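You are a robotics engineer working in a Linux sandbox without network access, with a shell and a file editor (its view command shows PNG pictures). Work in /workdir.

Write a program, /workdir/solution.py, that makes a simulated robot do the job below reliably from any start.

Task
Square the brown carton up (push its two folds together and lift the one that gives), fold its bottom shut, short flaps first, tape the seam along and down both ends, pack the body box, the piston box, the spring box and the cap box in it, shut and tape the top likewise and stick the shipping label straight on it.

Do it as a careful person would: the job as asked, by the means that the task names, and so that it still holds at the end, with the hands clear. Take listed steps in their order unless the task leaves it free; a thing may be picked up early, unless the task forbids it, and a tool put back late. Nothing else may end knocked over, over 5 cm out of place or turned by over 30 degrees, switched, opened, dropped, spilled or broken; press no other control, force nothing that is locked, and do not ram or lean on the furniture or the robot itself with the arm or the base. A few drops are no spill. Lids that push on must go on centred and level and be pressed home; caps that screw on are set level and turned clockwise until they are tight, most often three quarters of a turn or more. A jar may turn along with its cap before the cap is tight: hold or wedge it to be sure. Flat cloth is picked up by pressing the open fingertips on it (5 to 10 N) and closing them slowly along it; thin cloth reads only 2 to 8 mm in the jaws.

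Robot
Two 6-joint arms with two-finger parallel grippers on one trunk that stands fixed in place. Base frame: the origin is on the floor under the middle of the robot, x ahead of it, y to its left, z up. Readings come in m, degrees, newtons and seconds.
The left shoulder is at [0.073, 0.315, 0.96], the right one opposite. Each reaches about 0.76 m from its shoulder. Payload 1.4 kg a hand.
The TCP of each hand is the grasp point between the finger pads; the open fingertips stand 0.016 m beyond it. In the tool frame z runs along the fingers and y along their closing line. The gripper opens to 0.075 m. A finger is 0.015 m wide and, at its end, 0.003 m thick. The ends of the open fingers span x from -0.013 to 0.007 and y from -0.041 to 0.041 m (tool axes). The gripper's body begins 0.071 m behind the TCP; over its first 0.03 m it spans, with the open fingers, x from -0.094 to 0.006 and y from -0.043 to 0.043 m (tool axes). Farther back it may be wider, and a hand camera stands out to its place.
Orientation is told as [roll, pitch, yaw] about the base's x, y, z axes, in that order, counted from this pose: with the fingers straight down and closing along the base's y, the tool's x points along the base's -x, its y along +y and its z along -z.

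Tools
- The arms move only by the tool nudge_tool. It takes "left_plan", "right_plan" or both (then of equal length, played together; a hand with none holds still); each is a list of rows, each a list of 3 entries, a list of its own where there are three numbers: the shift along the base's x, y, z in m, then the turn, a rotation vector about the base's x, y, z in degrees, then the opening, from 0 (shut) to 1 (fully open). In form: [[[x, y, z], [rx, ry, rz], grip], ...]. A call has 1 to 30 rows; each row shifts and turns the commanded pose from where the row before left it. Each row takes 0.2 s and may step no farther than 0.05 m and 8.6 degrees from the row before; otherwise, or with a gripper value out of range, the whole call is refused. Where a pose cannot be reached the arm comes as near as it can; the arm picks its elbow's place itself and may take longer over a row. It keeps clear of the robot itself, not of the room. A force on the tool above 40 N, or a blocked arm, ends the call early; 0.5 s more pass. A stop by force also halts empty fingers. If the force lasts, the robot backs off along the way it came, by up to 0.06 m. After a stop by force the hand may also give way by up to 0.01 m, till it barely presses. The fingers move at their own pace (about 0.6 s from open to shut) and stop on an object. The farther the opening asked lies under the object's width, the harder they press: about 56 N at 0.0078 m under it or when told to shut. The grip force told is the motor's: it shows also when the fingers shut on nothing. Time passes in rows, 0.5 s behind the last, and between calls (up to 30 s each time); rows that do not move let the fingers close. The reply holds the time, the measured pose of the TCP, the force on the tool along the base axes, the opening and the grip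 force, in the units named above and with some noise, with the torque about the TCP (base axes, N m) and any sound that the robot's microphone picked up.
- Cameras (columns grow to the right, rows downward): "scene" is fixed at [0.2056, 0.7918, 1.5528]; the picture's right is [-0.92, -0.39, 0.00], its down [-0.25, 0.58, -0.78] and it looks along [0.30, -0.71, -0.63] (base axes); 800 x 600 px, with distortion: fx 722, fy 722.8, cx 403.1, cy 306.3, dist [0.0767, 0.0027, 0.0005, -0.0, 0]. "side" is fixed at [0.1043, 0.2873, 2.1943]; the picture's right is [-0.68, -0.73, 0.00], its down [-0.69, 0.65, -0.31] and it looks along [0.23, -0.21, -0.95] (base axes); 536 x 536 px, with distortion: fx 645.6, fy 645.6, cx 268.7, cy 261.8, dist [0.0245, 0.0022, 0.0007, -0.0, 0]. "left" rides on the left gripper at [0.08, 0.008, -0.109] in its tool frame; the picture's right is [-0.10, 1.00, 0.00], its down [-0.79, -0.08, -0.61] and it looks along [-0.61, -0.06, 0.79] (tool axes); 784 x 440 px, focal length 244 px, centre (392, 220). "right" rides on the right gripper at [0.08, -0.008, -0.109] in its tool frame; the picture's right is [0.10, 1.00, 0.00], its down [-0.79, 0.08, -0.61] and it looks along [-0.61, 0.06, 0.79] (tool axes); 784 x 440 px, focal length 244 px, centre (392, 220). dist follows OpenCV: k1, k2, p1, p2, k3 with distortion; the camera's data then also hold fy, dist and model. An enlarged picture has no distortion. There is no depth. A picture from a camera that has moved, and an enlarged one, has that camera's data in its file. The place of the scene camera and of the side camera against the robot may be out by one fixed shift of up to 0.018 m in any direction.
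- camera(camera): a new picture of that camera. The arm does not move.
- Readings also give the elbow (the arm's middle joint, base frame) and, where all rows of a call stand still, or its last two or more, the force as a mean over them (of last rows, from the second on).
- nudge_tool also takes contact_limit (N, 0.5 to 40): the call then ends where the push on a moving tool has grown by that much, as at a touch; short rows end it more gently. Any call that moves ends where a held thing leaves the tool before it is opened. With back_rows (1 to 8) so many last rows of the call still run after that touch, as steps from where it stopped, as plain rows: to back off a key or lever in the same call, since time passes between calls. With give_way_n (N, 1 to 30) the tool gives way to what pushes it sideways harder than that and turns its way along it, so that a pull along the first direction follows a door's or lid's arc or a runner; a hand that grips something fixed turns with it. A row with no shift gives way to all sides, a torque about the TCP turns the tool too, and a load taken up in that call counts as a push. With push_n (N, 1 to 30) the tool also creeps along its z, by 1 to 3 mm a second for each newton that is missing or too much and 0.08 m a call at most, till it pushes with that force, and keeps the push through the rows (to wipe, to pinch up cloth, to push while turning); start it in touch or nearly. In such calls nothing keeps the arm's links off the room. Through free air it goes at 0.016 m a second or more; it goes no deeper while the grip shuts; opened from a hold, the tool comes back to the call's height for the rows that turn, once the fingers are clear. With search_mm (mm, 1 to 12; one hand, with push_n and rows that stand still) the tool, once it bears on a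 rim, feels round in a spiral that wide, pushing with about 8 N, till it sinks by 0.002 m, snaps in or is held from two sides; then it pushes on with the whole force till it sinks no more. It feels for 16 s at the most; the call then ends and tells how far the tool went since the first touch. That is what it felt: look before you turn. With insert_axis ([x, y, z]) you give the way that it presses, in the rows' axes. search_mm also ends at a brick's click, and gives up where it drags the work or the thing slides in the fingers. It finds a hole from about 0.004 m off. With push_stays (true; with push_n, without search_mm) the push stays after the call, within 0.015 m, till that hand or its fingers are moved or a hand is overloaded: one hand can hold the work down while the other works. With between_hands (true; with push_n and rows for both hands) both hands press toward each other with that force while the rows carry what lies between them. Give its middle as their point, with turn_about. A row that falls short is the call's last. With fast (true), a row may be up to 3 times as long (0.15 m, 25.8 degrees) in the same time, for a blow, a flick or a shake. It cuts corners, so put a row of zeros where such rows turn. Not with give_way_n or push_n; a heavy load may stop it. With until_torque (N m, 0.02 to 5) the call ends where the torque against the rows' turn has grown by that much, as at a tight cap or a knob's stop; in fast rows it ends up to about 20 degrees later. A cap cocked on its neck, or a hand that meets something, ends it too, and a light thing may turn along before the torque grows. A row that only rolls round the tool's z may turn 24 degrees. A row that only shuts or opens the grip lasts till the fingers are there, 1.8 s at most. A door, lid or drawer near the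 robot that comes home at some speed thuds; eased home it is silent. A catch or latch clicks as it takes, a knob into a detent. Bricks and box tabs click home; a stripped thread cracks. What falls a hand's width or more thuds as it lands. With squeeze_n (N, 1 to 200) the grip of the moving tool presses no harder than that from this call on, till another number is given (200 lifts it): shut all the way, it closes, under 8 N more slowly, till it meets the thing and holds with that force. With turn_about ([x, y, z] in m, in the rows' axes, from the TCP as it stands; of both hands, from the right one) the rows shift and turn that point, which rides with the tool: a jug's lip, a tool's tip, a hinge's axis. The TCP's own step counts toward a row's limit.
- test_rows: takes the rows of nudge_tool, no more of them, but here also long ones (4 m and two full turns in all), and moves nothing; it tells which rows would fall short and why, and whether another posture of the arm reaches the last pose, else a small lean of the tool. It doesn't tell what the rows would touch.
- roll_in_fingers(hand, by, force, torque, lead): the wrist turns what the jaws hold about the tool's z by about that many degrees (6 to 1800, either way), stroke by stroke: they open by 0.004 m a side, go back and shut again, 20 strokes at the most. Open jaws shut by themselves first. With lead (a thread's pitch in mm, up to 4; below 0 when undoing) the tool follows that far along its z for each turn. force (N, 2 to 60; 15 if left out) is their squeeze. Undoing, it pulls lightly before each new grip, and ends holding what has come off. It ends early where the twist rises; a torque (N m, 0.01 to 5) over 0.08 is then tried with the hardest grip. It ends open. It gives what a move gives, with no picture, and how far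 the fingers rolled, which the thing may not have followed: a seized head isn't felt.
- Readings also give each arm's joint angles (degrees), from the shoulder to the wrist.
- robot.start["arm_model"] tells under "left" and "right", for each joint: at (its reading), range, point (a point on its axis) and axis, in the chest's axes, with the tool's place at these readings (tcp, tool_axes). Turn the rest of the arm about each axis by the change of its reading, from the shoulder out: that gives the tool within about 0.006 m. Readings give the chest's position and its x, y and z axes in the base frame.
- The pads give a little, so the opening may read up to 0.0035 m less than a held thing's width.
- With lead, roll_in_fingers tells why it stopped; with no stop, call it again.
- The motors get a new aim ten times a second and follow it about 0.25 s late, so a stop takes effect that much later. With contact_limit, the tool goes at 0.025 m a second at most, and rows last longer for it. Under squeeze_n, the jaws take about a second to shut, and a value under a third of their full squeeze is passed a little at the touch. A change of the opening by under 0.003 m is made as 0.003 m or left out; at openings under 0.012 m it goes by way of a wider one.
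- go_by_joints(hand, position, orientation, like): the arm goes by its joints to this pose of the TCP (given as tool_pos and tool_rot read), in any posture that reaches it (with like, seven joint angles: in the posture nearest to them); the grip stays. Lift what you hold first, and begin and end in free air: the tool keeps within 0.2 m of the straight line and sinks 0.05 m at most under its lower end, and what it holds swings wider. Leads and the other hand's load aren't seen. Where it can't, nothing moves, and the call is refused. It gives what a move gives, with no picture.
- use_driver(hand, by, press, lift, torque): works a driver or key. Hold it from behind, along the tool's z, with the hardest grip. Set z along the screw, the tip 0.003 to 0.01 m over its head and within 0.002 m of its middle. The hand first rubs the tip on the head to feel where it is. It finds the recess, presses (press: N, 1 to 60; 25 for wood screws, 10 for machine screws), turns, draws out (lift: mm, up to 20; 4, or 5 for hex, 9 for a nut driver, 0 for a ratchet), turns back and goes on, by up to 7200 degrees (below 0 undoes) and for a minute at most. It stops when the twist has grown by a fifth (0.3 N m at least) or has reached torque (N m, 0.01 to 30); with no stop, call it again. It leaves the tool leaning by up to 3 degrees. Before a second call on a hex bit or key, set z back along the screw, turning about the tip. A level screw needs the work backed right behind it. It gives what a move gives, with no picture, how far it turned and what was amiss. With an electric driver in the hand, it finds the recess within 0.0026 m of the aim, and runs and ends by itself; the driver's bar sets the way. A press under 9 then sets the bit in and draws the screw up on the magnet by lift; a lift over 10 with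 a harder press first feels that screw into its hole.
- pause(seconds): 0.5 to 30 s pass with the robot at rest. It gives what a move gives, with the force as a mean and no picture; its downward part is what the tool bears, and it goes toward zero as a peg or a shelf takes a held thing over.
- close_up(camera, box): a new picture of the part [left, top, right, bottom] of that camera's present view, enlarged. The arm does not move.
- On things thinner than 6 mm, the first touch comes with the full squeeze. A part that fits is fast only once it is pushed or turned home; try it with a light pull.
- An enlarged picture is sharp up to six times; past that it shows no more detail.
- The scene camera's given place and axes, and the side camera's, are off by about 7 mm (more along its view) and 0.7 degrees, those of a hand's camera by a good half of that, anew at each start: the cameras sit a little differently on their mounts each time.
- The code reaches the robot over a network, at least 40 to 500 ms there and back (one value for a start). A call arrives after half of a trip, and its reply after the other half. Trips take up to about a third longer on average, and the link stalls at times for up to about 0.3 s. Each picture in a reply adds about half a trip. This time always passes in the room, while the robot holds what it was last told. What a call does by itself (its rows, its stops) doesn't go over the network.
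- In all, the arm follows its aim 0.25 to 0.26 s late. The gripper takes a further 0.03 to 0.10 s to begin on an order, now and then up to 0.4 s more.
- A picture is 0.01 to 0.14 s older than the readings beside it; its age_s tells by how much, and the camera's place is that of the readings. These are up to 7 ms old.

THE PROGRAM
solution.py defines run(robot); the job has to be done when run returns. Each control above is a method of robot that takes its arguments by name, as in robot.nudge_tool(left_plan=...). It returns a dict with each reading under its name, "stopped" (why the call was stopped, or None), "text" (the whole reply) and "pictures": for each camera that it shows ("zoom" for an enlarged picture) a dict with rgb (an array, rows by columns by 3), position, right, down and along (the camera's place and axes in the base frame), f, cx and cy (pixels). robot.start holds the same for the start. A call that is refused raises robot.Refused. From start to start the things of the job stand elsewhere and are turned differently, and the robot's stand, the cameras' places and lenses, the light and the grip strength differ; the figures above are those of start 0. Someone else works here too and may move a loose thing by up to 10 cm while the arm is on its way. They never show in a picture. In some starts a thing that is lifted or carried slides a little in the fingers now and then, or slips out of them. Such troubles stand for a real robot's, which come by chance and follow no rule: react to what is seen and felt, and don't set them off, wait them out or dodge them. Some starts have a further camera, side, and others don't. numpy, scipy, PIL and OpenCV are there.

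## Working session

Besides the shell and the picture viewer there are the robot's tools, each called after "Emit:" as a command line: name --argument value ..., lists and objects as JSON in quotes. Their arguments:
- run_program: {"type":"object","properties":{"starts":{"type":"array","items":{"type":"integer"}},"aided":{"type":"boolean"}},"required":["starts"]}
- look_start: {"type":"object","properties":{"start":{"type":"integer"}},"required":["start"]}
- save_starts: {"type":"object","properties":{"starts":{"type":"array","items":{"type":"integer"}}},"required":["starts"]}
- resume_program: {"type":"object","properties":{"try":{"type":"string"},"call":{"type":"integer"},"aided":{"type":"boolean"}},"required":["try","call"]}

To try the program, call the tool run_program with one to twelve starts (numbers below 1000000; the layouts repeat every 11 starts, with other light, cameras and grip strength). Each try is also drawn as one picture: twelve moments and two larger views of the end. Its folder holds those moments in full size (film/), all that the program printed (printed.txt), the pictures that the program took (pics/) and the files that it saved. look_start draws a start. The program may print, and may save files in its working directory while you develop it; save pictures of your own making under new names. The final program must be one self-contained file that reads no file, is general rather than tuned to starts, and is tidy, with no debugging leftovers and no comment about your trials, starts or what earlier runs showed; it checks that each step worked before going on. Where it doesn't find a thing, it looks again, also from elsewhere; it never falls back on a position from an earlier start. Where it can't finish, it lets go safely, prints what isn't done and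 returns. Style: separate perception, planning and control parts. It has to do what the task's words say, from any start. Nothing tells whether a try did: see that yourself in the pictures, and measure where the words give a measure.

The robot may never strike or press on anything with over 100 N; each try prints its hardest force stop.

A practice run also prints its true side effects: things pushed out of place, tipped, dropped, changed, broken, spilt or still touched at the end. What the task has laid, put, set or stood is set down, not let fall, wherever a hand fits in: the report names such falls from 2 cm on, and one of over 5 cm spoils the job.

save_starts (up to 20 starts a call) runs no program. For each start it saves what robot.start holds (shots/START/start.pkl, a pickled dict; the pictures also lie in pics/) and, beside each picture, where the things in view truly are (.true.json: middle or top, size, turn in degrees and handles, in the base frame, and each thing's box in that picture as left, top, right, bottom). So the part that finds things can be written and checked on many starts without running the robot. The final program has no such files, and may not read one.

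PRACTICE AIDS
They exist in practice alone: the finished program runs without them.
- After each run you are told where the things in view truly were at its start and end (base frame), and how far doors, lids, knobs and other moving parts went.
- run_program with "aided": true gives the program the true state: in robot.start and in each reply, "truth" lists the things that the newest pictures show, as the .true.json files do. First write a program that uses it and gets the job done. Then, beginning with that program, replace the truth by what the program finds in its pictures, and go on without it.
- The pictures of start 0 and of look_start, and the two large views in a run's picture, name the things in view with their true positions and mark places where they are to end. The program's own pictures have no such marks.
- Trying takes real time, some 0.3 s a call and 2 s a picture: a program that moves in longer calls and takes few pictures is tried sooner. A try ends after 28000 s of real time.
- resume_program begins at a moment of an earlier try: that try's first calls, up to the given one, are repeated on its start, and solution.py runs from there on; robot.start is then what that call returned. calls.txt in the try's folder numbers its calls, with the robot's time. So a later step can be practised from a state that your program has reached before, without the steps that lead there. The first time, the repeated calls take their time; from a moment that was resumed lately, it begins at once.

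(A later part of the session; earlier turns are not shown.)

```bash
cd /workdir && sed -n 1,420p src/plan.py
```

```text
# ---------------------------------------------------------------------------
# Planning: where the hands go for each step
# ---------------------------------------------------------------------------

NATURAL = [(-15, 80), (-55, 55), (-110, 110)]


def natural(hand, point, lean, swing, roll):
    """Tool axes at a place: leaning out along the arm, swung to its left, and rolled."""
    return rot(Z, heading(point - arm_base(hand))) @ rot(Y, -lean) @ rot(X, swing) @ TOOL_DOWN @ rot(Z, roll)


REST = {hand: Pose((0.3, 0.36 * side, 1.03), aim(-15 * side, 30)) for hand, side in SIDE.items()}
LOOKOUTS = [REST] + [{**REST, hand: Pose((0.33, 0.08 * side, 1.05), aim(-25 * side, 25))} for hand, side in SIDE.items()]
UNKNOWN_ROOM = Room(TRUNK + [Box(Pose((0.6, 0, TABLE_Z)), (0.4, 1.0, 0.12))])


def touching(point, axes, tip=FINGERTIP):
    """The tool's pose with these axes that brings a point of the tool to a place."""
    return Pose(point - axes @ tip, axes)


def pressing(point, axes, way, opening=0.0):
    """The tool's pose with these axes whose fingertips touch a face at this point, going this way into it."""
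    local = way @ axes
    corner = vec(0.0005 + 0.0065 * math.tanh(8 * local[0]), 0.003 * math.tanh(8 * local[1]), 0)
    return touching(point - abs(local[1]) * opening / 2 * way, axes, FINGERTIP + corner)


def pad_of(axes, way):
    """The end of the open hand's finger pad that faces this way."""
    return FINGERTIP - np.sign(way @ axes[:, 1]) * FULL_OPENING / 2 * Y


def outline(boxes, spacing=0.03):
    """Small spheres along the long edges of flat blocks, to test them for room."""
    points = []
    for box in boxes:
        a, b = (np.linspace(-half, half, int(2 * half / spacing) + 2) for half in box.half[:2])
        points += [box.frame * vec(x, y, 0) for x in a for y in b if x in a[[0, -1]] or y in b[[0, -1]]]
    return np.column_stack([points, np.full(len(points), CARD / 2)])


def placed(pose, spheres):
    return np.column_stack([pose * spheres[:, :3], spheres[:, 3]])


BLANK_MIDDLE = vec(WIDTH / 2, 0, 0.004)
BLANK_RIM = outline([Box(Pose(BLANK_MIDDLE), ((LENGTH + WIDTH) / 2, DEPTH / 2 + FLAP, 0))], 0.025)
OUTER_TIP = FINGERTIP - (0, FULL_OPENING / 2, 0)


def flat_pose(x, y, yaw):
    """The pose of a flat blank with its middle here."""
    return Pose((x, y, TABLE_Z + CARD / 2), rot(Z, yaw)) * Pose(-BLANK_MIDDLE * (1, 1, 0))


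class Squaring:
    """The left hand pins the bottom layer by the ledge of its flap; the right pushes the far fold in and lifts it."""

    BOUNDS = [(-0.01, 0.025), (25, 29), (-6, 6), (-0.034, -0.022), (-10, 40), (-10, 45), (0, 42), (-30, 25)]
    LEDGE = -DEPTH / 2 - FLAP

    def __init__(self, carton, ledge, lean, twist, along, first_lean, last_lean, roll, turn):
        self.carton, self.ledge, self.along, self.floor = carton, ledge, along, 0.0
        self.pin_axes = rot(X, lean) @ aim(0, twist)
        self.lift = first_lean, last_lean, roll, turn

    def pin(self, inward, height):
        """The left hand, so far inside the ledge's edge and so high over the table."""
        return self.carton * touching(vec(self.ledge, self.LEDGE + inward, height - CARD / 2), self.pin_axes)

    def fold(self, opening, shift=(0, 0, 0)):
        """The right hand at the fold when the carton stands this far open."""
        first_lean, last_lean, roll, turn = self.lift
        share, angle = min(opening, 90) / 90, math.radians(opening)
        axes = rot(Y, 14 + roll * min(opening, 110) / 90) @ rot(X, first_lean + share * (last_lean - first_lean)) @ aim(90 + share * turn)
        corner = vec(LENGTH / 2 + WIDTH * math.cos(angle), self.along, CARD / 2 + WIDTH * math.sin(angle))
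        below = 0.009 + 0.012 * min(1, opening / 40)
        beside = 0.002 + 0.004 * math.sin(angle) + below * max(0.0, -math.cos(angle)) / math.sin(max(angle, 1))
        return self.carton * touching(corner + (beside, 0, self.floor - below) + np.array(shift), axes, OUTER_TIP)

    def ease(self, clutter, room):
        shapes = {'right': OPEN_HAND}
        marks = [ease(room, self.pin(0.004, 0.004), self.fold(opening), shapes) for opening in (45, 90, 146)]
        return blend(marks + [ease(room, self.pin(-0.02, 0.004), self.fold(2, (0.014, 0, 0)), shapes, clutter)])

    @classmethod
    def plan(cls, world):
        clutter, room = Room(world.clutter()), Room([TABLE] + world.clutter())
        values, mark = best(lambda *values: cls(world.carton, *values).ease(clutter, room), cls.BOUNDS, enough=0.4)
        log('   plan square', values, mark)  #DEV
        return cls(world.carton, *values)


def gun_spheres():
    handle = [(*(HANDLE + (x, 0, 0)), 0.018) for x in (-0.05, -0.025, 0, 0.025, 0.05)]
    roll = [(*(ROLL + 0.028 * level(angle)), GUN_HEIGHT) for angle in range(0, 360, 45)]
    nose = [(*(ROLLER + share * (ROLL - ROLLER) + (0, 0, z)), 0.015) for share in (0, 0.2, 0.4) for z in (-0.014, 0.014)]
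    return np.array(handle + roll + nose)


GUN_SPHERES = gun_spheres()
GUN_GRIP = 0.7


def gun_grasp(facing, lean, along):
    """The tool in the gun's axes, across the handle. `facing` is 1 with the camera toward the nose, -1 toward the butt."""
    fingers = rot(Y, -lean) @ -Z
    return Pose((along, HANDLE[1], 0.002), axes_zx(fingers, facing * X))


def lying_gun(x, y, yaw, height=0.0):
    return Pose((x, y, TABLE_Z + GUN_HEIGHT + height), rot(Z, yaw))


GUN_GRASPS = {-1: [(10, 45), (-0.085, -0.062)], 1: [(-3, 16), (-0.072, -0.056)]}


def gun_ease(world, gun, grasp):
    """How well the right hand can take or leave the gun here, from above."""
    clutter = Room(world.clutter(gun=False) + (world.carton_boxes() if world.opening > 10 else []))
    shapes = {'right': hand_spheres(GUN_GRIP * FULL_OPENING)}
    hand = gun * grasp
    marks = [ease(clutter, right=hand, shapes=shapes, fingers=clutter), ease(clutter, right=hand.shifted(0.06 * Z), shapes=shapes)]
    if gun is not world.gun_home:
        marks += [(clutter.gap(placed(gun, GUN_SPHERES)) - 0.004) / 0.015, (gun.p[0] - world.edge - 0.045) / 0.03]
    return blend(marks)


def plan_gun_stand(world):
    """Where the gun waits with its nose toward the robot, out of the way, and how the hand holds it for taping."""
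    home = world.gun_home.p

    def score(x, y, yaw, *grasp):
        gun = lying_gun(x, y, yaw)
        intrusion = max((gun * (HANDLE - (0.06, 0, 0)))[1] + 0.011, (gun * ROLL)[1] + 0.04) - home[1]
        return blend([gun_ease(world, gun, gun_grasp(1, *grasp)), 0.55]) - 10 * intrusion - 3 * (x - world.edge) + 0.02 * grasp[0]

    values, mark = best(score, [(world.edge + 0.05, world.edge + 0.15), (home[1] - 0.05, home[1] + 0.03), (155, 190)] + GUN_GRASPS[1])
    log('   plan stand', values, mark, gun_ease(world, lying_gun(*values[:3]), gun_grasp(1, *values[3:])), values[:2] - (world.edge, home[1]))  #DEV
    return lying_gun(*values[:3]), gun_grasp(1, *values[3:])


def plan_gun_turn(world, taping_grasp):
    """A place on the bench where the hand can hold the gun either way round, and the grasp that reaches its home."""
    height = 0.012 if world.opening < 10 else 0.0

    def score(x, y, yaw, *values):
        gun, grasp = lying_gun(x, y, yaw, height), gun_grasp(-1, *values)
        marks = [gun_ease(world, gun, grasp), gun_ease(world, gun, taping_grasp), gun_ease(world, world.gun_home, grasp)]
        if height:
            inside = (LENGTH + WIDTH) / 2 - 0.03, DEPTH / 2 + FLAP - 0.03
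            marks += list((inside - np.abs(world.carton.inv() * (gun * ROLL) - BLANK_MIDDLE)[:2]) / 0.03)
        return blend(marks)

    place = [(world.edge + 0.05, world.edge + 0.3), (world.gun_home.p[1] - 0.03, world.tray.p[1] - 0.15)]
    values, mark = max((best(score, place + [yaws] + GUN_GRASPS[-1], 20, 1) for yaws in ((60, 150), (-110, -15))), key=lambda option: option[1])
    log('   plan turn', values, mark)  #DEV
    return lying_gun(*values[:3], height), gun_grasp(-1, *values[3:])


OVERBENT = outline([box for name, box in carton_boxes(Pose(), 148, {}).items() if 'left' in name])


FLAP_GRIP = 0.55
FLAP_HAND = hand_spheres(FLAP_GRIP * FULL_OPENING)


def flap_grasp(flap, end, facing, along, slant, depth):
    """The tool that holds a flap by its faces, so far from its middle and so deep from its free edge."""
    return flap.frame * touching(vec(along, end * (FLAP / 2 - depth), 0), axes_zy(rot(Z, slant) @ (-end * Y), facing * Z))


def plan_blank(world):
    """Where the flat blank has to lie for both hands to get at it, and to have room for opening it."""
    clutter, room = Room(world.clutter()), Room([TABLE] + world.clutter())
    now = world.carton * BLANK_MIDDLE

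    def score(x, y, yaw, *hands):
        carton = flat_pose(x, y, yaw)
        squaring = Squaring(carton, *hands)
        marks = [(clutter.gap(placed(carton, BLANK_RIM)) - 0.004) / 0.012, clutter.gap(placed(carton, OVERBENT)) / 0.012,
                 (squaring.pin(-0.03, 0).p[0] - world.edge - 0.015) / 0.02]
        moved = math.hypot(x - now[0], y - now[1]) + 0.003 * abs(wrap(yaw - heading(world.carton.R[:, 0])))
        return blend(marks + [squaring.ease(clutter, room), 1.2]) - moved

    middle = (world.tray.p + world.gun_home.p) / 2
    bounds = [(world.edge + 0.14, world.edge + 0.3), (middle[1] - 0.06, middle[1] + 0.04), (-110, -70)] + Squaring.BOUNDS
    values, mark = best(score, bounds, enough=0.6)
    log('   plan blank', values, mark)  #DEV
    return flat_pose(*values[:3])


class Dragging:
    """Both hands press on the flat blank with their fingertips and slide it over the table."""

    BOUNDS = [(-180, 180), (-0.1, 0.1), (-0.06, 0.06)] + 2 * NATURAL
    TOP = 0.010

    def __init__(self, start, goal, bearing, x, y, *turns):
        self.start, self.goal = (pose * Pose(BLANK_MIDDLE) for pose in (start, goal))
        self.spot = level(bearing) * (0.15, 0.10, 0)
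        self.bulge, self.turns = vec(x, y, 0), {'left': turns[:3], 'right': turns[3:]}

    def middle(self, share):
        return self.start.toward(self.goal, share).shifted(math.sin(math.pi * share) * self.bulge)

    def hand(self, hand, share, off=0.0):
        point = self.middle(share) * (SIDE[hand] * self.spot)
        point[2] = TABLE_Z + self.TOP + off
        return pressing(point, natural(hand, point, *self.turns[hand]), -Z)

    @classmethod
    def plan(cls, world, goal):
        clutter, room = Room(world.clutter()), Room([TABLE] + world.clutter())
        shares = np.linspace(0, 1, 3 + int(world.carton.gap(goal)[1] / 20))
        rim = BLANK_RIM - (*BLANK_MIDDLE, 0)

        def score(*values):
            plan = cls(world.carton, goal, *values)
            hands = [[plan.hand(hand, share) for hand in SIDE] for share in shares]
            marks = [ease(room, *pair, fingers=clutter) for pair in hands] + [(pose.p[0] - world.edge - 0.01) / 0.02 for pair in hands for pose in pair]
            marks += [clutter.gap(placed(plan.middle(share), rim)) / 0.01 for share in np.linspace(0, 1, 2 * len(shares))[1:-1]]
            lean = sum(math.hypot(*turns[:2]) for turns in plan.turns.values())
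            return blend(marks + [1.0]) + 4 * np.linalg.norm(plan.spot) - 3 * np.abs(plan.bulge).sum() - 0.004 * lean

        values, mark = best(score, cls.BOUNDS, enough=0.6)
        log('   plan drag', values.round(2), mark)  #DEV
        return cls(world.carton, goal, *values)


BODY_MIDDLE = vec(0, 0, (CARD + WIDTH) / 2)


def standing_pose(x, y, seam, end):
    """The pose of the square carton with this end (bottom -1, top 1) up, its left wall toward the heading `seam`."""
    axes = axes_zx(cross(-level(seam), end * Z), -level(seam))
    return Pose((x, y, TABLE_Z + DEPTH / 2 + (CARD if end > 0 else FLAP)), axes) * Pose(-BODY_MIDDLE)


def rim_of(carton):
    """Axes in the middle of the standing carton's upper rim, x along the seam toward the left wall, z up; and which end is up."""
    end = 1 if carton.R[2, 1] > 0 else -1
    return Pose(carton * (BODY_MIDDLE + end * DEPTH / 2 * Y), axes_zx(end * carton.R[:, 1], -carton.R[:, 0])), end


BULK = np.array([(*BODY_MIDDLE + (x * LENGTH / 2, y * (DEPTH / 2 + FLAP), z * WIDTH / 2), CARD)
                 for x, y, z in itertools.product(np.linspace(-1, 1, 7), repeat=3) if sorted(np.abs((x, y, z)))[1] == 1])


def resting_marks(world, clutter, carton):
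    """How well the square carton keeps off other things and the table's edge."""
    bulk = placed(carton, BULK)
    overhang = 0.0 if abs(carton.R[2, 1]) > 0.7 else 0.06
    return [(clutter.gap(bulk) - 0.018) / 0.02, (bulk[:, 0].min() + overhang - world.edge - 0.01) / 0.02]


def flap_face(rim, outward, fold, radius, along):
    """A point on the outside of the upper flap that lies this way from the rim's middle, and the way into the flap there."""
    short = abs(outward[0]) > 0.5
    hinge = outward * (LENGTH if short else WIDTH) / 2 - SHORT_INSET * short * Z + along * (Y if short else X)
    angle = math.radians(fold)
    normal = math.cos(angle) * outward + math.sin(angle) * Z
    return rim * (hinge + radius * (math.cos(angle) * Z - math.sin(angle) * outward) + CARD * normal), -rim.R @ normal


def upper_flap(carton, outward):
    """The name of the upper flap that lies this way from the rim's middle."""
    rim, end = rim_of(carton)
    way = carton.R.T @ rim.R @ outward
    return ('right' if way[0] > 0.5 else 'left' if way[0] < -0.5 else 'back' if way[2] > 0 else 'front'), end


def rooms_with(world, states):
    """The room with the carton in it, for each of these changes to the upper flaps."""
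    base = Room([TABLE] + world.clutter())
    return [base.plus(carton_boxes(world.carton, 90, {**world.flaps, **{upper_flap(world.carton, way): fold for way, fold in state}}).values())
            for state in states]


def body_box(world):
    """The block round the square carton with its flaps, in axes at the middle of its body."""
    low, high = (DEPTH / 2 + (CARD if world.flaps.get(('front', end), 0) > 70 else FLAP) for end in (-1, 1))
    return Box(Pose((0, (high - low) / 2, 0)), (LENGTH / 2 + CARD, (high + low) / 2, WIDTH / 2 + CARD))


class Turning:
    """The way of the carton through the air from one pose to another."""

    BOUNDS = [(-0.1, 0.1), (-0.14, 0.12), (0.0, 0.13), (-40, 40)]
    CLEAR = 0.03

    def __init__(self, start, goal, x, y, z, swerve):
        self.ends = [pose * BODY_MIDDLE for pose in (start, goal)]
        up = start.R @ goal.R[2]
        self.axes, self.tip = start.R, unit(cross(up, Z) + 1e-9) * math.degrees(math.acos(min(1.0, up[2])))
        self.yaw = heading((goal.R @ (from_rotvec(self.tip) @ start.R).T)[:, 0])
        self.bulge, self.swerve = vec(x, y, z), swerve

    def body(self, share, lift=None):
        arch, tipped = math.sin(math.pi * share), share * share * (3 - 2 * share)
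        place = self.ends[0] + share * (self.ends[1] - self.ends[0]) + arch * self.bulge + (self.CLEAR if lift is None else lift) * Z
        return Pose(place, rot(Z, share * self.yaw + arch * self.swerve) @ from_rotvec(tipped * self.tip) @ self.axes)

    def marks(self, room, box):
        """How well the carton keeps clear of the room on its way, and how direct that is."""
        corners = np.column_stack([np.vstack([box.corners(), (box.corners() + box.corners()[::-1] * (1, -1, -1)) / 2]), np.zeros(16)])
        marks = [(room.gap(placed(self.body(share), corners)) - 0.012) / 0.015 for share in (0.17, 0.33, 0.5, 0.67, 0.83)]
        return marks + [1.2], np.abs(self.bulge).sum() + 0.002 * abs(self.swerve)


class FlapCarrying(Turning):
    """One hand holds the carton by a flap at one end."""

    GRASP = [(-0.045, 0.045), (-60, 60), (0.018, 0.034)]

    def __init__(self, start, goal, hand, grasp, *way):
        super().__init__(start, goal, *(way or (0, 0, 0, 0)))
        self.hand_name, self.goal, self.grasp = hand, goal, Pose(-BODY_MIDDLE) * grasp

    def hand(self, share, lift=None, off=0.0):
        return (self.body(share, lift) * self.grasp).backed(off)

    @classmethod
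    def plan(cls, world, goal, end, turns=(0, 180), slack=()):
        """The way to a pose, which may be turned by one of these angles, and shifted and turned within the slack."""
        room, clutter, box = Room([TABLE] + world.clutter()), Room(world.clutter()), body_box(world)
        passed = room if cls.CLEAR > 0.01 else clutter
        boxes = carton_boxes(Pose(), world.opening, world.flaps)
        walls = [wall for wall in wall_frames(90) if abs(world.flaps.get((wall, end), 0)) < 25]
        card = {wall: Room([part.moved(Pose(-BODY_MIDDLE)) for name, part in boxes.items() if name != (wall, end)]) for wall in walls}

        def way(turn, hand, wall, facing, *values):
            x, y, more = values[7:] or (0, 0, 0)
            place = Pose(goal * BODY_MIDDLE + (x, y, 0), rot(Z, turn + more) @ goal.R) * Pose(-BODY_MIDDLE)
            return cls(world.carton, place, hand, flap_grasp(boxes[wall, end], end, facing, *values[:3]), *values[3:7])

        def judge(turn, hand, wall, facing, *values):
            plan = way(turn, hand, wall, facing, *values)
            stages, marks, detour = [(0, 0, 0.05), (0, 0), (1,), (1, 0, 0.05)], [1.2], 0.0
            if len(values) > 3:
                stages, (marks, detour) = stages + [(0.25,), (0.5,), (0.75,)], plan.marks(passed, box)
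            if len(values) > 7:
                marks += resting_marks(world, clutter, plan.goal)
            marks += [(card[wall].gap(placed(plan.grasp.backed(off), FLAP_HAND)) - 0.005) / 0.012 for off in (0, 0.025)]
            marks += [ease(room, **{hand: plan.hand(*stage)}, shapes={hand: FLAP_HAND}, fingers=room) for stage in stages]
            return blend(marks), detour + 0.002 * abs(plan.yaw) + 2 * abs(values[0]) + 0.002 * abs(values[1]) + 25 * max(0.0, 0.028 - values[2])

        def score(*values):
            return np.subtract(*judge(*values))

        kinds = list(itertools.product(turns, SIDE, walls, (1, -1)))
        rough = {kind: max(score(*kind, along, slant, 0.022) for along in (-0.03, 0, 0.03) for slant in range(-54, 55, 18)) for kind in kinds}
        options = []
        for kind in sorted(kinds, key=rough.get, reverse=True)[:4]:
            options.append((kind, *best(lambda *values: score(*kind, *values), cls.GRASP + cls.BOUNDS + list(slack), 24, 1)))
            if not -1.1 < max(option[2] for option in options) < 0.25:
                break
        kind, values, _ = max(options, key=lambda option: option[2])
        log('   plan flap carry', values.round(3), kind, judge(*kind, *values)[0])  #DEV
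        return way(*kind, *values), judge(*kind, *values)[0]


class FlapSliding(FlapCarrying):
    """The carton stays on the table. Once packed, it is too heavy for a flap's crease."""

    BOUNDS = [(-0.05, 0.05), (-0.05, 0.05), (0.0, 1e-4), (-10, 10)]
    CLEAR = 0.001


class Tipping:
    """Each hand presses one finger pad on a long wall, near the upper corner of the near end, and they lift it.
    The carton swivels between the pads, rolls over the far edge of its flaps and comes to lie on its far end."""

    PIVOT, REACH = vec(-0.08, 0, 0.024), WIDTH / 2 + CARD / 2
    STRUT = vec(LENGTH / 2 + CARD, 0, -DEPTH / 2 - FLAP) - PIVOT
    CREST = math.degrees(math.atan2(STRUT[0], -STRUT[2]))
    SHAPES = {hand: OPEN_HAND for hand in SIDE}
    BOUNDS = 2 * [(35, 60), (-25, 25), (-50, 20), (-20, 60)] + [(-0.06, 0.1), (-0.06, 0.1), (-35, 10)]
    HANDY = 0.57, 0.0, -42

    def __init__(self, world, *values):
        self.turns, self.move = np.reshape(values[:8], (2, 4)), np.array(values[8:])
        along = world.carton.R[:, 0] * np.sign(world.carton.R[0, 0])
        self.start = Pose(world.carton * BODY_MIDDLE, rot(Z, heading(along))) * Pose(self.PIVOT)
        self.carton = self.start.inv() * world.carton
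        self.box = body_box(world).moved(self.carton * Pose(BODY_MIDDLE))

    def body(self, tilt, lift=0.0):
        """The axes at the pivot, y toward the left hand, when the carton is tilted so far."""
        x, y, yaw = min(1.0, tilt / self.CREST) * self.move
        strut, turn = rot(Y, tilt) @ self.STRUT, rot(Z, yaw) @ self.start.R
        place = vec(*self.start.p[:2] + (x, y), TABLE_Z - strut[2] + lift) + max(0.0, -strut[0]) * turn[:, 0]
        return Pose(place, turn @ rot(Y, tilt))

    def hands(self, tilt, lift=0.0, off=0.0):
        """Both hands, so far off the walls, and the way from the right one to the left."""
        body, poses = self.body(tilt, lift), []
        for side, (slant, twist, first, more) in zip(SIDE.values(), self.turns):
            axes = rot(Y, first + tilt / 90 * more - tilt) @ rot(X, -side * slant) @ TOOL_DOWN @ rot(Z, twist)
            poses.append(body * touching(side * (self.REACH + off) * Y, axes, pad_of(axes, -side * Y)))
        return *poses, body.R[:, 1]

    @classmethod
    def plan(cls, world):
        clutter, room = Room(world.clutter()), Room([TABLE] + world.clutter())

        def score(*values):
            plan, marks = cls(world, *values), [1.0]
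            corners = np.column_stack([plan.box.corners(), np.zeros(8)])
            for tilt, off in ((0, 0.012), (0, 0), (28, 0), (cls.CREST, 0), (90, 0), (90, 0.012)):
                body, (left, right, across) = plan.body(tilt), plan.hands(tilt, 0, off)
                card = Room([plan.box.moved(body)])
                idle = np.array([(*(pose * pad_of(pose.R, side * across)), 0.007) for pose, side in ((left, 1), (right, -1))])
                marks += [ease(room.plus([plan.box.moved(body)]), left, right, cls.SHAPES, clutter), (card.gap(idle) - 0.004) / 0.01,
                          (clutter.gap(placed(body, corners)) - 0.012) / 0.015]
            marks += [(clutter.gap(placed(plan.body(cls.CREST) * Pose(R=rot(Y, swing)), corners)) - 0.012) / 0.015 for swing in (25, 50)]
```

```bash
cd /workdir && sed -n 420,780p src/plan.py
```

```text
            marks += [(clutter.gap(placed(plan.body(cls.CREST) * Pose(R=rot(Y, swing)), corners)) - 0.012) / 0.015 for swing in (25, 50)]
            awkward = np.abs(np.subtract((*body.p[:2], heading(across) - 90), cls.HANDY)) @ (6, 1, 0.02)
            return blend(marks) - 0.01 * np.abs(plan.turns[:, 1]).sum() - awkward

        values, mark = best(score, cls.BOUNDS, 30, 2, 0.4)
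        log('   plan tip', values.round(2), mark)  #DEV
        return cls(world, *values), mark


def work_place(world, end):
    """Where the carton is to stand, with this end up, for its short flaps and for packing: x, y and the seam's heading."""
    y = min(max(0.06 if end > 0 else 0.02, world.gun.p[1] + 0.19), world.tray.p[1] - 0.25)
    return max(0.44, world.edge + (0.075 if end > 0 else 0.088)), y, 67 + 145 * y if end > 0 else 90, end


GOODS_WIDE, GOODS_NARROW = 0.068, 0.055
GOODS_SPHERES = np.array([(x, y, 0, GOODS_HALF[2]) for x in (-0.007, 0.007) for y in (-0.027, 0, 0.027)])


def goods_grasp(facing, along, lean):
    """The tool in a box's axes, across it: so far toward its camera's side and leaning so that the camera rises."""
    return Pose(R=rot(Z, 90 * facing)) * Pose((along, 0, GOODS_HALF[2] - 0.001), axes_zx(rot(Y, -lean) @ -Z, X))


def goods_ease(room, box, grasp):
    """How well the left hand can take or leave a box here."""
    shapes = {'left': hand_spheres(GOODS_WIDE)}
    return blend([ease(room, (box * grasp).shifted(lift * Z), shapes=shapes) for lift in (0, 0.05)]
                 + [room.gap(placed(box * grasp, shapes['left'])) / 0.008])


def room_without(world, name):
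    return Room([TABLE] + world.fixtures() + world.carton_boxes() + [Box(pose, GOODS_HALF) for other, pose in world.goods.items() if other != name])


class Packing:
    """The left hand sets a box down in one quarter of the carton. The hand is nearly as long as the carton,
    so it holds the box by one end and goes in leaning, with its camera toward that quarter's end."""

    SHAPE, HOVER = hand_spheres(GOODS_NARROW), 0.01
    BOUNDS = [(-0.028, -0.005), (8, 25), (0.05, 0.055), (0.031, 0.038), (-14, 14), (-6, 6), (-6, 6), (-0.04, 0.04), (-0.04, 0.04)] + 3 * [(-20, 20)]

    def __init__(self, world, quarter, along, lean, x, y, roll, pitch, yaw, *entry):
        self.hold, rim = (along, lean), rim_of(world.carton)[0]
        self.grasp, turn = goods_grasp(1, along, lean), rot(Z, yaw - 90 * quarter[0])
        axes = turn @ rot(Y, roll) @ rot(X, pitch)
        self.end = rim * Pose((quarter[0] * x, quarter[1] * y, CARD - DEPTH + self.HOVER + np.abs(axes[2]) @ GOODS_HALF), axes)
        self.rest = rim * Pose((quarter[0] * x, quarter[1] * y, CARD - DEPTH + GOODS_HALF[2]), turn)
        self.above = nudged(self.end, np.array((*entry[:2], DEPTH + FLAP + 0.004, *entry[2:])))
        self.cost = 0.01 * math.hypot(roll, pitch) + 0.003 * np.linalg.norm(entry[2:])

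    def box(self, share):
        """The box on its way from over the carton (0) to its floor (1)."""
        pose = self.above.toward(self.end, min(1.0, 1.5 * share))
        return Pose((*pose.p[:2], np.interp(share, (0, 1), (self.above.p[2], self.end.p[2]))), pose.R)

    @classmethod
    def plan(cls, world, name, quarter):
        sides = Room([Box(pose, GOODS_HALF) for other, pose in world.goods.items() if other != name]
                     + [Box(box.frame * Pose(-0.05 * Z), box.half + 0.05 * Z)
                        for key, box in carton_boxes(world.carton, 90, world.flaps).items() if key[1] != -1])

        def score(*values):
            plan, marks = cls(world, quarter, *values), [1.0]
            for share in (0, 0.25, 0.45, 0.65, 0.85, 1):
                q, margin = inverse('left', plan.box(share) * plan.grasp)
                marks += [(margin - 4) / 12, sides.gap(arm_spheres('left', q, cls.SHAPE)[7:]) / 0.01, sides.gap(placed(plan.box(share), GOODS_SPHERES)) / 0.01]
            return blend(marks) - plan.cost

        values, mark = best(score, cls.BOUNDS, 24, 2, 0.1)
        log('   plan pack', name, quarter, values.round(3), mark)  #DEV
        return cls(world, quarter, *values), mark


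def plan_goods_grasp(world, name, hold):
    """The way round in which a box is best taken with this hold, and how well that goes."""
    room = room_without(world, name)
    return max(((facing, goods_ease(room, world.goods[name], goods_grasp(facing, *hold))) for facing in (1, -1)), key=lambda option: option[1])


def plan_goods_turn(world, name, hold):
    """A place on the tray where a box can be taken with this hold, and the grasp that brings it there."""
    room, box = room_without(world, name), world.goods[name]
    others = Room([Box(pose, GOODS_HALF) for other, pose in world.goods.items() if other != name])

    def place(x, y, turn):
        return Pose((*(world.tray * vec(x, y, 0))[:2], box.p[2]), rot(Z, turn) @ box.R)

    def score(facing, x, y, turn, along, lean):
        goal, grasp = place(x, y, turn), goods_grasp(facing, along, lean)
        corners = Box(goal, GOODS_HALF).corners()
        marks = [goods_ease(room, pose, grasp) for pose in (box, goal)] + [max(goods_ease(room, goal, goods_grasp(way, *hold)) for way in (1, -1))]
        marks += [(others.gap(placed(goal, GOODS_SPHERES)) - 0.008) / 0.01, *((TRAY_HALF - np.abs(world.tray.inv() * corners).max(axis=0))[:2] / 0.008)]
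        return blend(marks + [1.0]) - 3 * abs(along)

    facing = plan_goods_grasp(world, name, (0, -15))[0]
    values, mark = best(lambda *values: score(facing, *values), [(-0.06, 0.06), (-0.09, 0.09), (-95, 95), (-0.02, 0.025), (-35, 5)], 16, 2, 0.3)
    log('   plan goods turn', name, values.round(3), mark)  #DEV
    return place(*values[:3]), goods_grasp(facing, *values[3:])


SEAM_OPENING = 0.028
SEAM_HAND = hand_spheres(SEAM_OPENING)


class Folding:
    """Each hand pushes one of two opposite flaps in, so that the pushes cancel."""

    def __init__(self, world, last):
        self.rim, self.last, self.along = rim_of(world.carton)[0], last, 0.0

    def way(self, hand):
        """The way from the rim's middle to this hand's flap."""
        return self.AXIS * SIDE[hand] * np.sign(self.rim.R[1] @ self.AXIS)

    def radius(self, fold):
        return np.interp(fold, *self.RADII)

    def hand(self, hand, fold, off=0.0, radius=None):
        """The hand so far off the flap at this fold."""
        point, inward = flap_face(self.rim, self.way(hand), fold, radius or self.radius(fold), self.along)
        return self.contact(hand, fold, point - off * inward, inward)

    def push(self, hand, fold):
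        """The push that the flap takes at this fold."""
        return flap_face(self.rim, self.way(hand), fold, 0, 0)[1] * self.MOMENT / self.radius(fold)

    def reached(self, hand, tip):
        """The fold of the flap when the hand's fingertips are here, and how far they have slid toward its crease."""
        fold = min(range(-10, int(self.last) + 10, 2), key=lambda fold: np.linalg.norm(self.hand(hand, fold) * FINGERTIP - tip))
        meant, outer = (self.hand(hand, fold, 0, self.radius(fold) + more) * FINGERTIP for more in (0, 0.01))
        return fold, (meant - tip) @ unit(outer - meant)

    def marks(self, rooms):
        return [ease(room, *(self.hand(hand, fold) for hand, fold in zip(SIDE, folds)), self.SHAPES) for folds, room in rooms.items()]

    @classmethod
    def plan(cls, world, last):
        stages = cls.stages(last)
        ways = [cls(world, last, *np.mean(cls.BOUNDS, axis=1)).way(hand) for hand in SIDE]
        rooms = dict(zip(stages, rooms_with(world, [zip(ways, folds) for folds in stages])))

        def score(*values):
            plan = cls(world, last, *values)
            return blend(plan.marks(rooms) + [1.2]) - plan.cost

        values, mark = best(score, cls.BOUNDS, 24, 2, 0.2)
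        log('   plan fold', values.round(2), mark)  #DEV
        return cls(world, last, *values), mark


class ShortFolding(Folding):
    """Both short flaps go in together. The spread fingertips keep the walls square."""

    AXIS, MOMENT, RADII = X, 0.28, ((0, 90), (0.06, 0.06))
    OPENINGS = {'left': 0.06, 'right': 0.06}
    SHAPES = {hand: hand_spheres(opening) for hand, opening in OPENINGS.items()}
    BOUNDS = 2 * [(45, 68), (5, 58), (-20, 20), (-20, 20)]

    def __init__(self, world, last, *values):
        super().__init__(world, last)
        self.leans = {'left': values[:4], 'right': values[4:]}
        self.cost = 0.008 * np.abs(values[2:4] + values[6:]).sum()

    @staticmethod
    def stages(last):
        return [(fold, fold) for fold in np.linspace(0, last, 4)]

    def contact(self, hand, fold, point, inward):
        lean, sideways = (np.interp(fold, (0, self.last), self.leans[hand][k:k + 2]) for k in (0, 2))
        axes = self.rim.R @ rot(self.way(hand), sideways) @ aim(heading(-self.way(hand)), lean)
        return pressing(point, axes, inward, self.OPENINGS[hand])


class LongFolding(Folding):
    """The right hand folds its flap with one finger and hooks the other over the carton's edge, while the left hand braces.
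    Then the left hand folds its own, takes it anew, open across the seam, and ends with a finger on each flap."""

    AXIS, MOMENT, RADII, BRACE, HOOK = Y, 0.36, ((55, 80), (0.06, 0.054)), 0.032, 0.054
    OPENINGS = {'left': 0.0, 'right': FULL_OPENING}
    SHAPES = {hand: hand_spheres(opening) for hand, opening in OPENINGS.items()}
    BOUNDS = NATURAL + [(5, 50), (17, 24), (-10, 10), (-0.035, 0.0), (0.055, 0.082), (10, 42)]

    def __init__(self, world, last, *values):
        super().__init__(world, last)
        self.near = -np.sign(self.rim.R[0, 0])
        self.along, self.place, self.lean = self.near * values[6], self.near * values[7], values[8]
        self.turns = {'left': natural('left', self.rim.p, *values[:3]), 'right': self.across('right', *values[3:6])}
        self.cost = 0.005 * abs(values[5]) + 3 * abs(values[6])

    @staticmethod
    def stages(last):
        return [(0, 0), (0, 45), (0, 90), (45, 90), (90, 90)]

    def across(self, hand, lean, tilt=0.0, twist=0.0):
        """Tool axes that close across the seam, leaning along it and tilted away from the other hand."""
        return self.rim.R @ rot(X, -self.way(hand)[1] * tilt) @ aim(heading(-self.near * X) + twist, lean)

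    def contact(self, hand, fold, point, inward):
        axes = self.turns[hand]
        outward = axes[:, 1] * np.sign(axes[:, 1] @ self.rim.R @ self.way(hand))
        return pressing(point, axes, inward).shifted(self.OPENINGS[hand] / 2 * outward)

    def seam_hand(self, fold, off=0.0):
        """The left hand across the seam, with one finger so far off its flap at this fold, and the way into the flap."""
        way = self.way('left')
        point, inward = flap_face(self.rim, way, fold, (WIDTH - SEAM_OPENING) / 2, self.place)
        return pressing(point - off * inward, self.across('left', self.lean), inward).shifted(-SEAM_OPENING / 2 * self.rim.R @ way), inward

    def marks(self, rooms):
        shapes, hook = {**self.SHAPES, 'left': SEAM_HAND}, self.hand('right', 90)
        return super().marks(rooms) + [ease(rooms[90, 90], self.seam_hand(*stage)[0], hook, shapes) for stage in ((40, 0.01), (90, 0))] + [
            ease(rooms[0, 0], self.hand('left', 0, 0, self.BRACE))]


class Taping:
    """The roller goes up the far end, along the seam and down the near end, while the left hand holds the carton.

    Places are those of the roller's axle, in the axes of the rim."""

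    END, TOP, DROP = LENGTH / 2 + CARD + 0.008, 0.009, 0.055
    BOUNDS = [(0, 14), (0, 40), (54, 70), (-0.05, 0.06)] + NATURAL

    def __init__(self, rim, grasp, first_tilt, middle_tilt, last_tilt, place, *turns):
        self.rim, self.grasp = Pose(rim.p, axes_zx(Z, -np.sign(rim.R[0, 0]) * rim.R[:, 0])), grasp
        self.tilts, self.shift = (first_tilt, middle_tilt, last_tilt), np.zeros(3)
        point = self.rim * vec(place, -WIDTH / 2 + 0.018, CARD / 2)
        self.steady, self.cost = pressing(point, natural('left', point, *turns), -Z), 2 * abs(place)

    def hand(self, place, height, tilt=None):
        """At no tilt the gun's nose points down; with more, the handle leads."""
        tilt = np.interp(place, (-self.END, -0.04, self.END - 0.02), self.tilts) if tilt is None else tilt
        axes = self.rim.R @ np.column_stack([-Z, -X, Y]) @ rot(Z, tilt)
        return touching(self.rim * (vec(place, 0, height) + self.shift), axes, ROLLER) * self.grasp

    def mark(self, clutter, seam_hold=None):
        half = (LENGTH / 2 + CARD, WIDTH / 2 + CARD, (self.rim.p[2] - TABLE_Z) / 2)
        room, gun = clutter.plus([Box(self.rim * Pose(-half[2] * Z), half)]), hand_spheres(0.022, placed(self.grasp.inv(), GUN_SPHERES))
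        early = [self.hand(-self.END - 0.022, -self.DROP), self.hand(-self.END - 0.022, 0.01), self.hand(-0.05, self.TOP)]
        late = [self.hand(place, self.TOP) for place in (-0.05, 0.02, self.END)] + [self.hand(self.END + 0.005, -self.DROP, tilt) for tilt in (None, 30)]
        marks = [ease(room, seam_hold, hand, {'left': SEAM_HAND, 'right': gun}, None) for hand in early]
        marks += [ease(room, right=early[0], shapes={'right': gun}, fingers=clutter)]
        return blend(marks + [ease(room, self.steady, hand, {'right': gun}, None) for hand in late] + [1.2]) - self.cost

    @classmethod
    def plan(cls, world, grasp, seam_hold):
        rim, clutter = rim_of(world.carton)[0], Room(world.clutter(gun=False) + [TABLE])
        values, mark = best(lambda *values: cls(rim, grasp, *values).mark(clutter, seam_hold), cls.BOUNDS, enough=0.3)
        log('   plan tape', values.round(2), mark)  #DEV
        return cls(rim, grasp, *values), mark

    @classmethod
    def place(cls, world, grasp, end):
        """Where the carton is to stand, with this end up, for its long flaps and the tape: x, y and the seam's heading."""
        clutter, things = Room(world.clutter(gun=False) + [TABLE]), Room(world.clutter())

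        def score(x, y, seam, *values):
            carton = standing_pose(x, y, seam, end)
            marks = [cls(rim_of(carton)[0], grasp, *values).mark(clutter), 0.6] + resting_marks(world, things, carton)
            return blend(marks) - 0.003 * abs(seam - 160) - 0.5 * math.hypot(x - 0.46, y)

        values, mark = best(score, [(0.42, 0.6), (-0.08, 0.16), (150, 175)] + cls.BOUNDS, enough=0.2)
        log('   plan tape place', values.round(2), mark)  #DEV
        return (*values[:3], end)


class Labelling:
    """The right hand lifts the label's free tab with one finger, pinches it and lays the label on a top flap, far end first.
    The left hand pins it there while the right draws its finger off the glue, and then rubs it down.

    A label's axes have y along it, away from the tab."""

    GAP, BITE, TAB, ASIDE, PIN = 0.026, 0.013, 0.038, 0.031, 0.042
    BOUNDS = [(35, 56), (30, 50), (-25, 25)] + NATURAL
    SHAPES = {'right': hand_spheres(GAP)}

    def __init__(self, label, top, facing, side, first_pitch, last_pitch, skew, *turns):
        self.label, self.facing, self.pitches, self.skew = label, facing, (first_pitch, last_pitch), skew
        along = top.R[:, 0] * np.sign(top.R[0, 0])
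        self.goal = Pose(top.p, axes_zy(Z, along)) * Pose((side * self.ASIDE, 0, 0))
        self.rub_axes = natural('left', self.goal.p, *turns)

    def pinch(self, label, pitch, ahead, height, opening=0.0):
        """The right hand with the end of a label's tab on its lower finger, so far from where that end lies when flat."""
        axes = label.R @ rot(X, -pitch) @ rot(Z, self.skew) @ axes_zx(Y, self.facing * X)
        return touching(label * vec(0, ahead - LABEL_HALF[1], height), axes, FINGERTIP - (0, np.sign(axes[2, 1]) * opening / 2, self.BITE))

    def taking(self, ahead, height, opening=0.0):
        return self.pinch(self.label, self.pitches[0], ahead, height, opening)

    def laying(self, slope, lift=0.0, opening=0.0):
        """The right hand when the label's far end is in its place and the part beyond the tab rises toward it at this slope."""
        rise = vec(0, 1, 0) * 2 * LABEL_HALF[1] - (2 * LABEL_HALF[1] - self.TAB) * (rot(X, -slope) @ Y) - self.TAB * (rot(X, -self.pitches[1]) @ Y)
        return self.pinch(self.goal, self.pitches[1], rise[1], rise[2] + lift, opening)

    def rub(self, x, y, height=0.0):
        return pressing(self.goal * vec(x, y, height), self.rub_axes, -Z)

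    @classmethod
    def plan(cls, world, top):
        room = world.room()

        def score(*values):
            plan = cls(world.label, top, *values)
            poses = [plan.taking(*place, cls.GAP) for place in ((-0.025, 0.02), (0, -0.007), (0, 0.1))] + [plan.laying(50, 0.03)]
            marks = [ease(room, right=pose, shapes=cls.SHAPES) for pose in poses]
            marks += [ease(room, plan.rub(0, cls.PIN), plan.laying(0).backed(back), cls.SHAPES, apart=0.025) for back in (0, 0.03)]
            marks += [ease(room, plan.rub(x, y, 0.01)) for x in (-0.025, 0.025) for y in (-0.05, 0.05)]
            return blend(marks + [0.8]) - 0.01 * (sum(plan.pitches) + abs(plan.skew))

        options = [(kind, *best(lambda *values: score(*kind, *values), cls.BOUNDS, 12, 1)) for kind in itertools.product((1, -1), repeat=2)]
        kind, values, mark = max(options, key=lambda option: option[2])
        log('   plan label', kind, values.round(1), mark + 0.01 * sum(values[:2]))  #DEV
        return cls(world.label, top, *kind, *values)


CAMERA_AXES = np.array([[0, 1, 0], [-0.79, 0, -0.61], [-0.61, 0, 0.79]]).T
CAMERA = {hand: Pose((0.08, 0.008 * side, -0.109), rot(Z, 5.7 * side) @ axes_zx(CAMERA_AXES[:, 2], Y)) for hand, side in SIDE.items()}


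def plan_look(room, hand, target, eye, shape=OPEN_HAND):
    """A free pose from which the hand's camera, near the place `eye`, has the target in the open part of its picture."""
    def pose(x, y, z, *turns):
        return touching(eye + (x, y, z), natural(hand, eye, *turns), CAMERA[hand].p)

    def score(*values):
        right, down, along = (pose(*values) * CAMERA[hand]).inv() * target
        off = math.hypot(math.atan2(right, along) / 2, math.atan2(down, along) + 0.36)
        return blend([ease(room, **{hand: pose(*values)}, shapes={hand: shape}, fingers=room), 0.6]) - 3 * off ** 2 - 6 * np.linalg.norm(values[:3])

    values, mark = best(score, [(-0.1, 0.1)] * 3 + [(-30, 80)] + NATURAL[1:], 20, 2, 0.2)
    log('   plan look', values.round(2), mark)  #DEV
    return pose(*values)


def plan_survey(world, hand, start, count=10):
    """Poses, as unlike each other as can be, from which the hand's camera has several things in view."""
    room, chance = world.room(), np.random.default_rng(0)
    other = arm_spheres(OTHER[hand], inverse(OTHER[hand], REST[OTHER[hand]])[0], OPEN_HAND)
    marks = np.vstack([world.carton * BLANK_RIM[::8, :3], *(pose.p for pose in world.goods.values()), world.gun * ROLL, world.gun * HANDLE, world.label.p])
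    options = []
    for _ in range(4000):
        point = chance.uniform((0.28, -0.2, 0.82), (0.62, 0.4, 1.04)) * (1, SIDE[hand], 1)
        pose = Pose(point, natural(hand, point, *chance.uniform(*np.transpose(NATURAL))))
        q, margin = inverse(hand, pose)
        right, down, along = ((pose * CAMERA[hand]).inv() * marks).T
        seen = (along < 0.5) & (np.abs(right) < 1.45 * along) & (down > -0.8 * along) & (down < np.maximum(0, 1.5 * np.abs(right) - 0.9 * along))
        if margin > 8 and seen.sum() >= 6:
            spheres = arm_spheres(hand, q, OPEN_HAND)
            if min(room.gap(spheres[7:]), clearance(spheres, other) - 0.02) > 0.045:
                options.append(q)
    options, chosen = np.array(options), [start]
    for _ in range(count):
        chosen.append(options[np.linalg.norm((options[:, None] - chosen) * (1.5, 2, 1.5, 1, 1.2, 0.8), axis=2).min(axis=1).argmax()])
    way, left = chosen[:1], chosen[1:]
    while left:
        way.append(left.pop(np.argmin([np.abs(q - way[-1]).max() for q in left])))
    log('   plan survey', hand, len(options))  #DEV
    return [forward(hand, q) for q in way[1:]]
```

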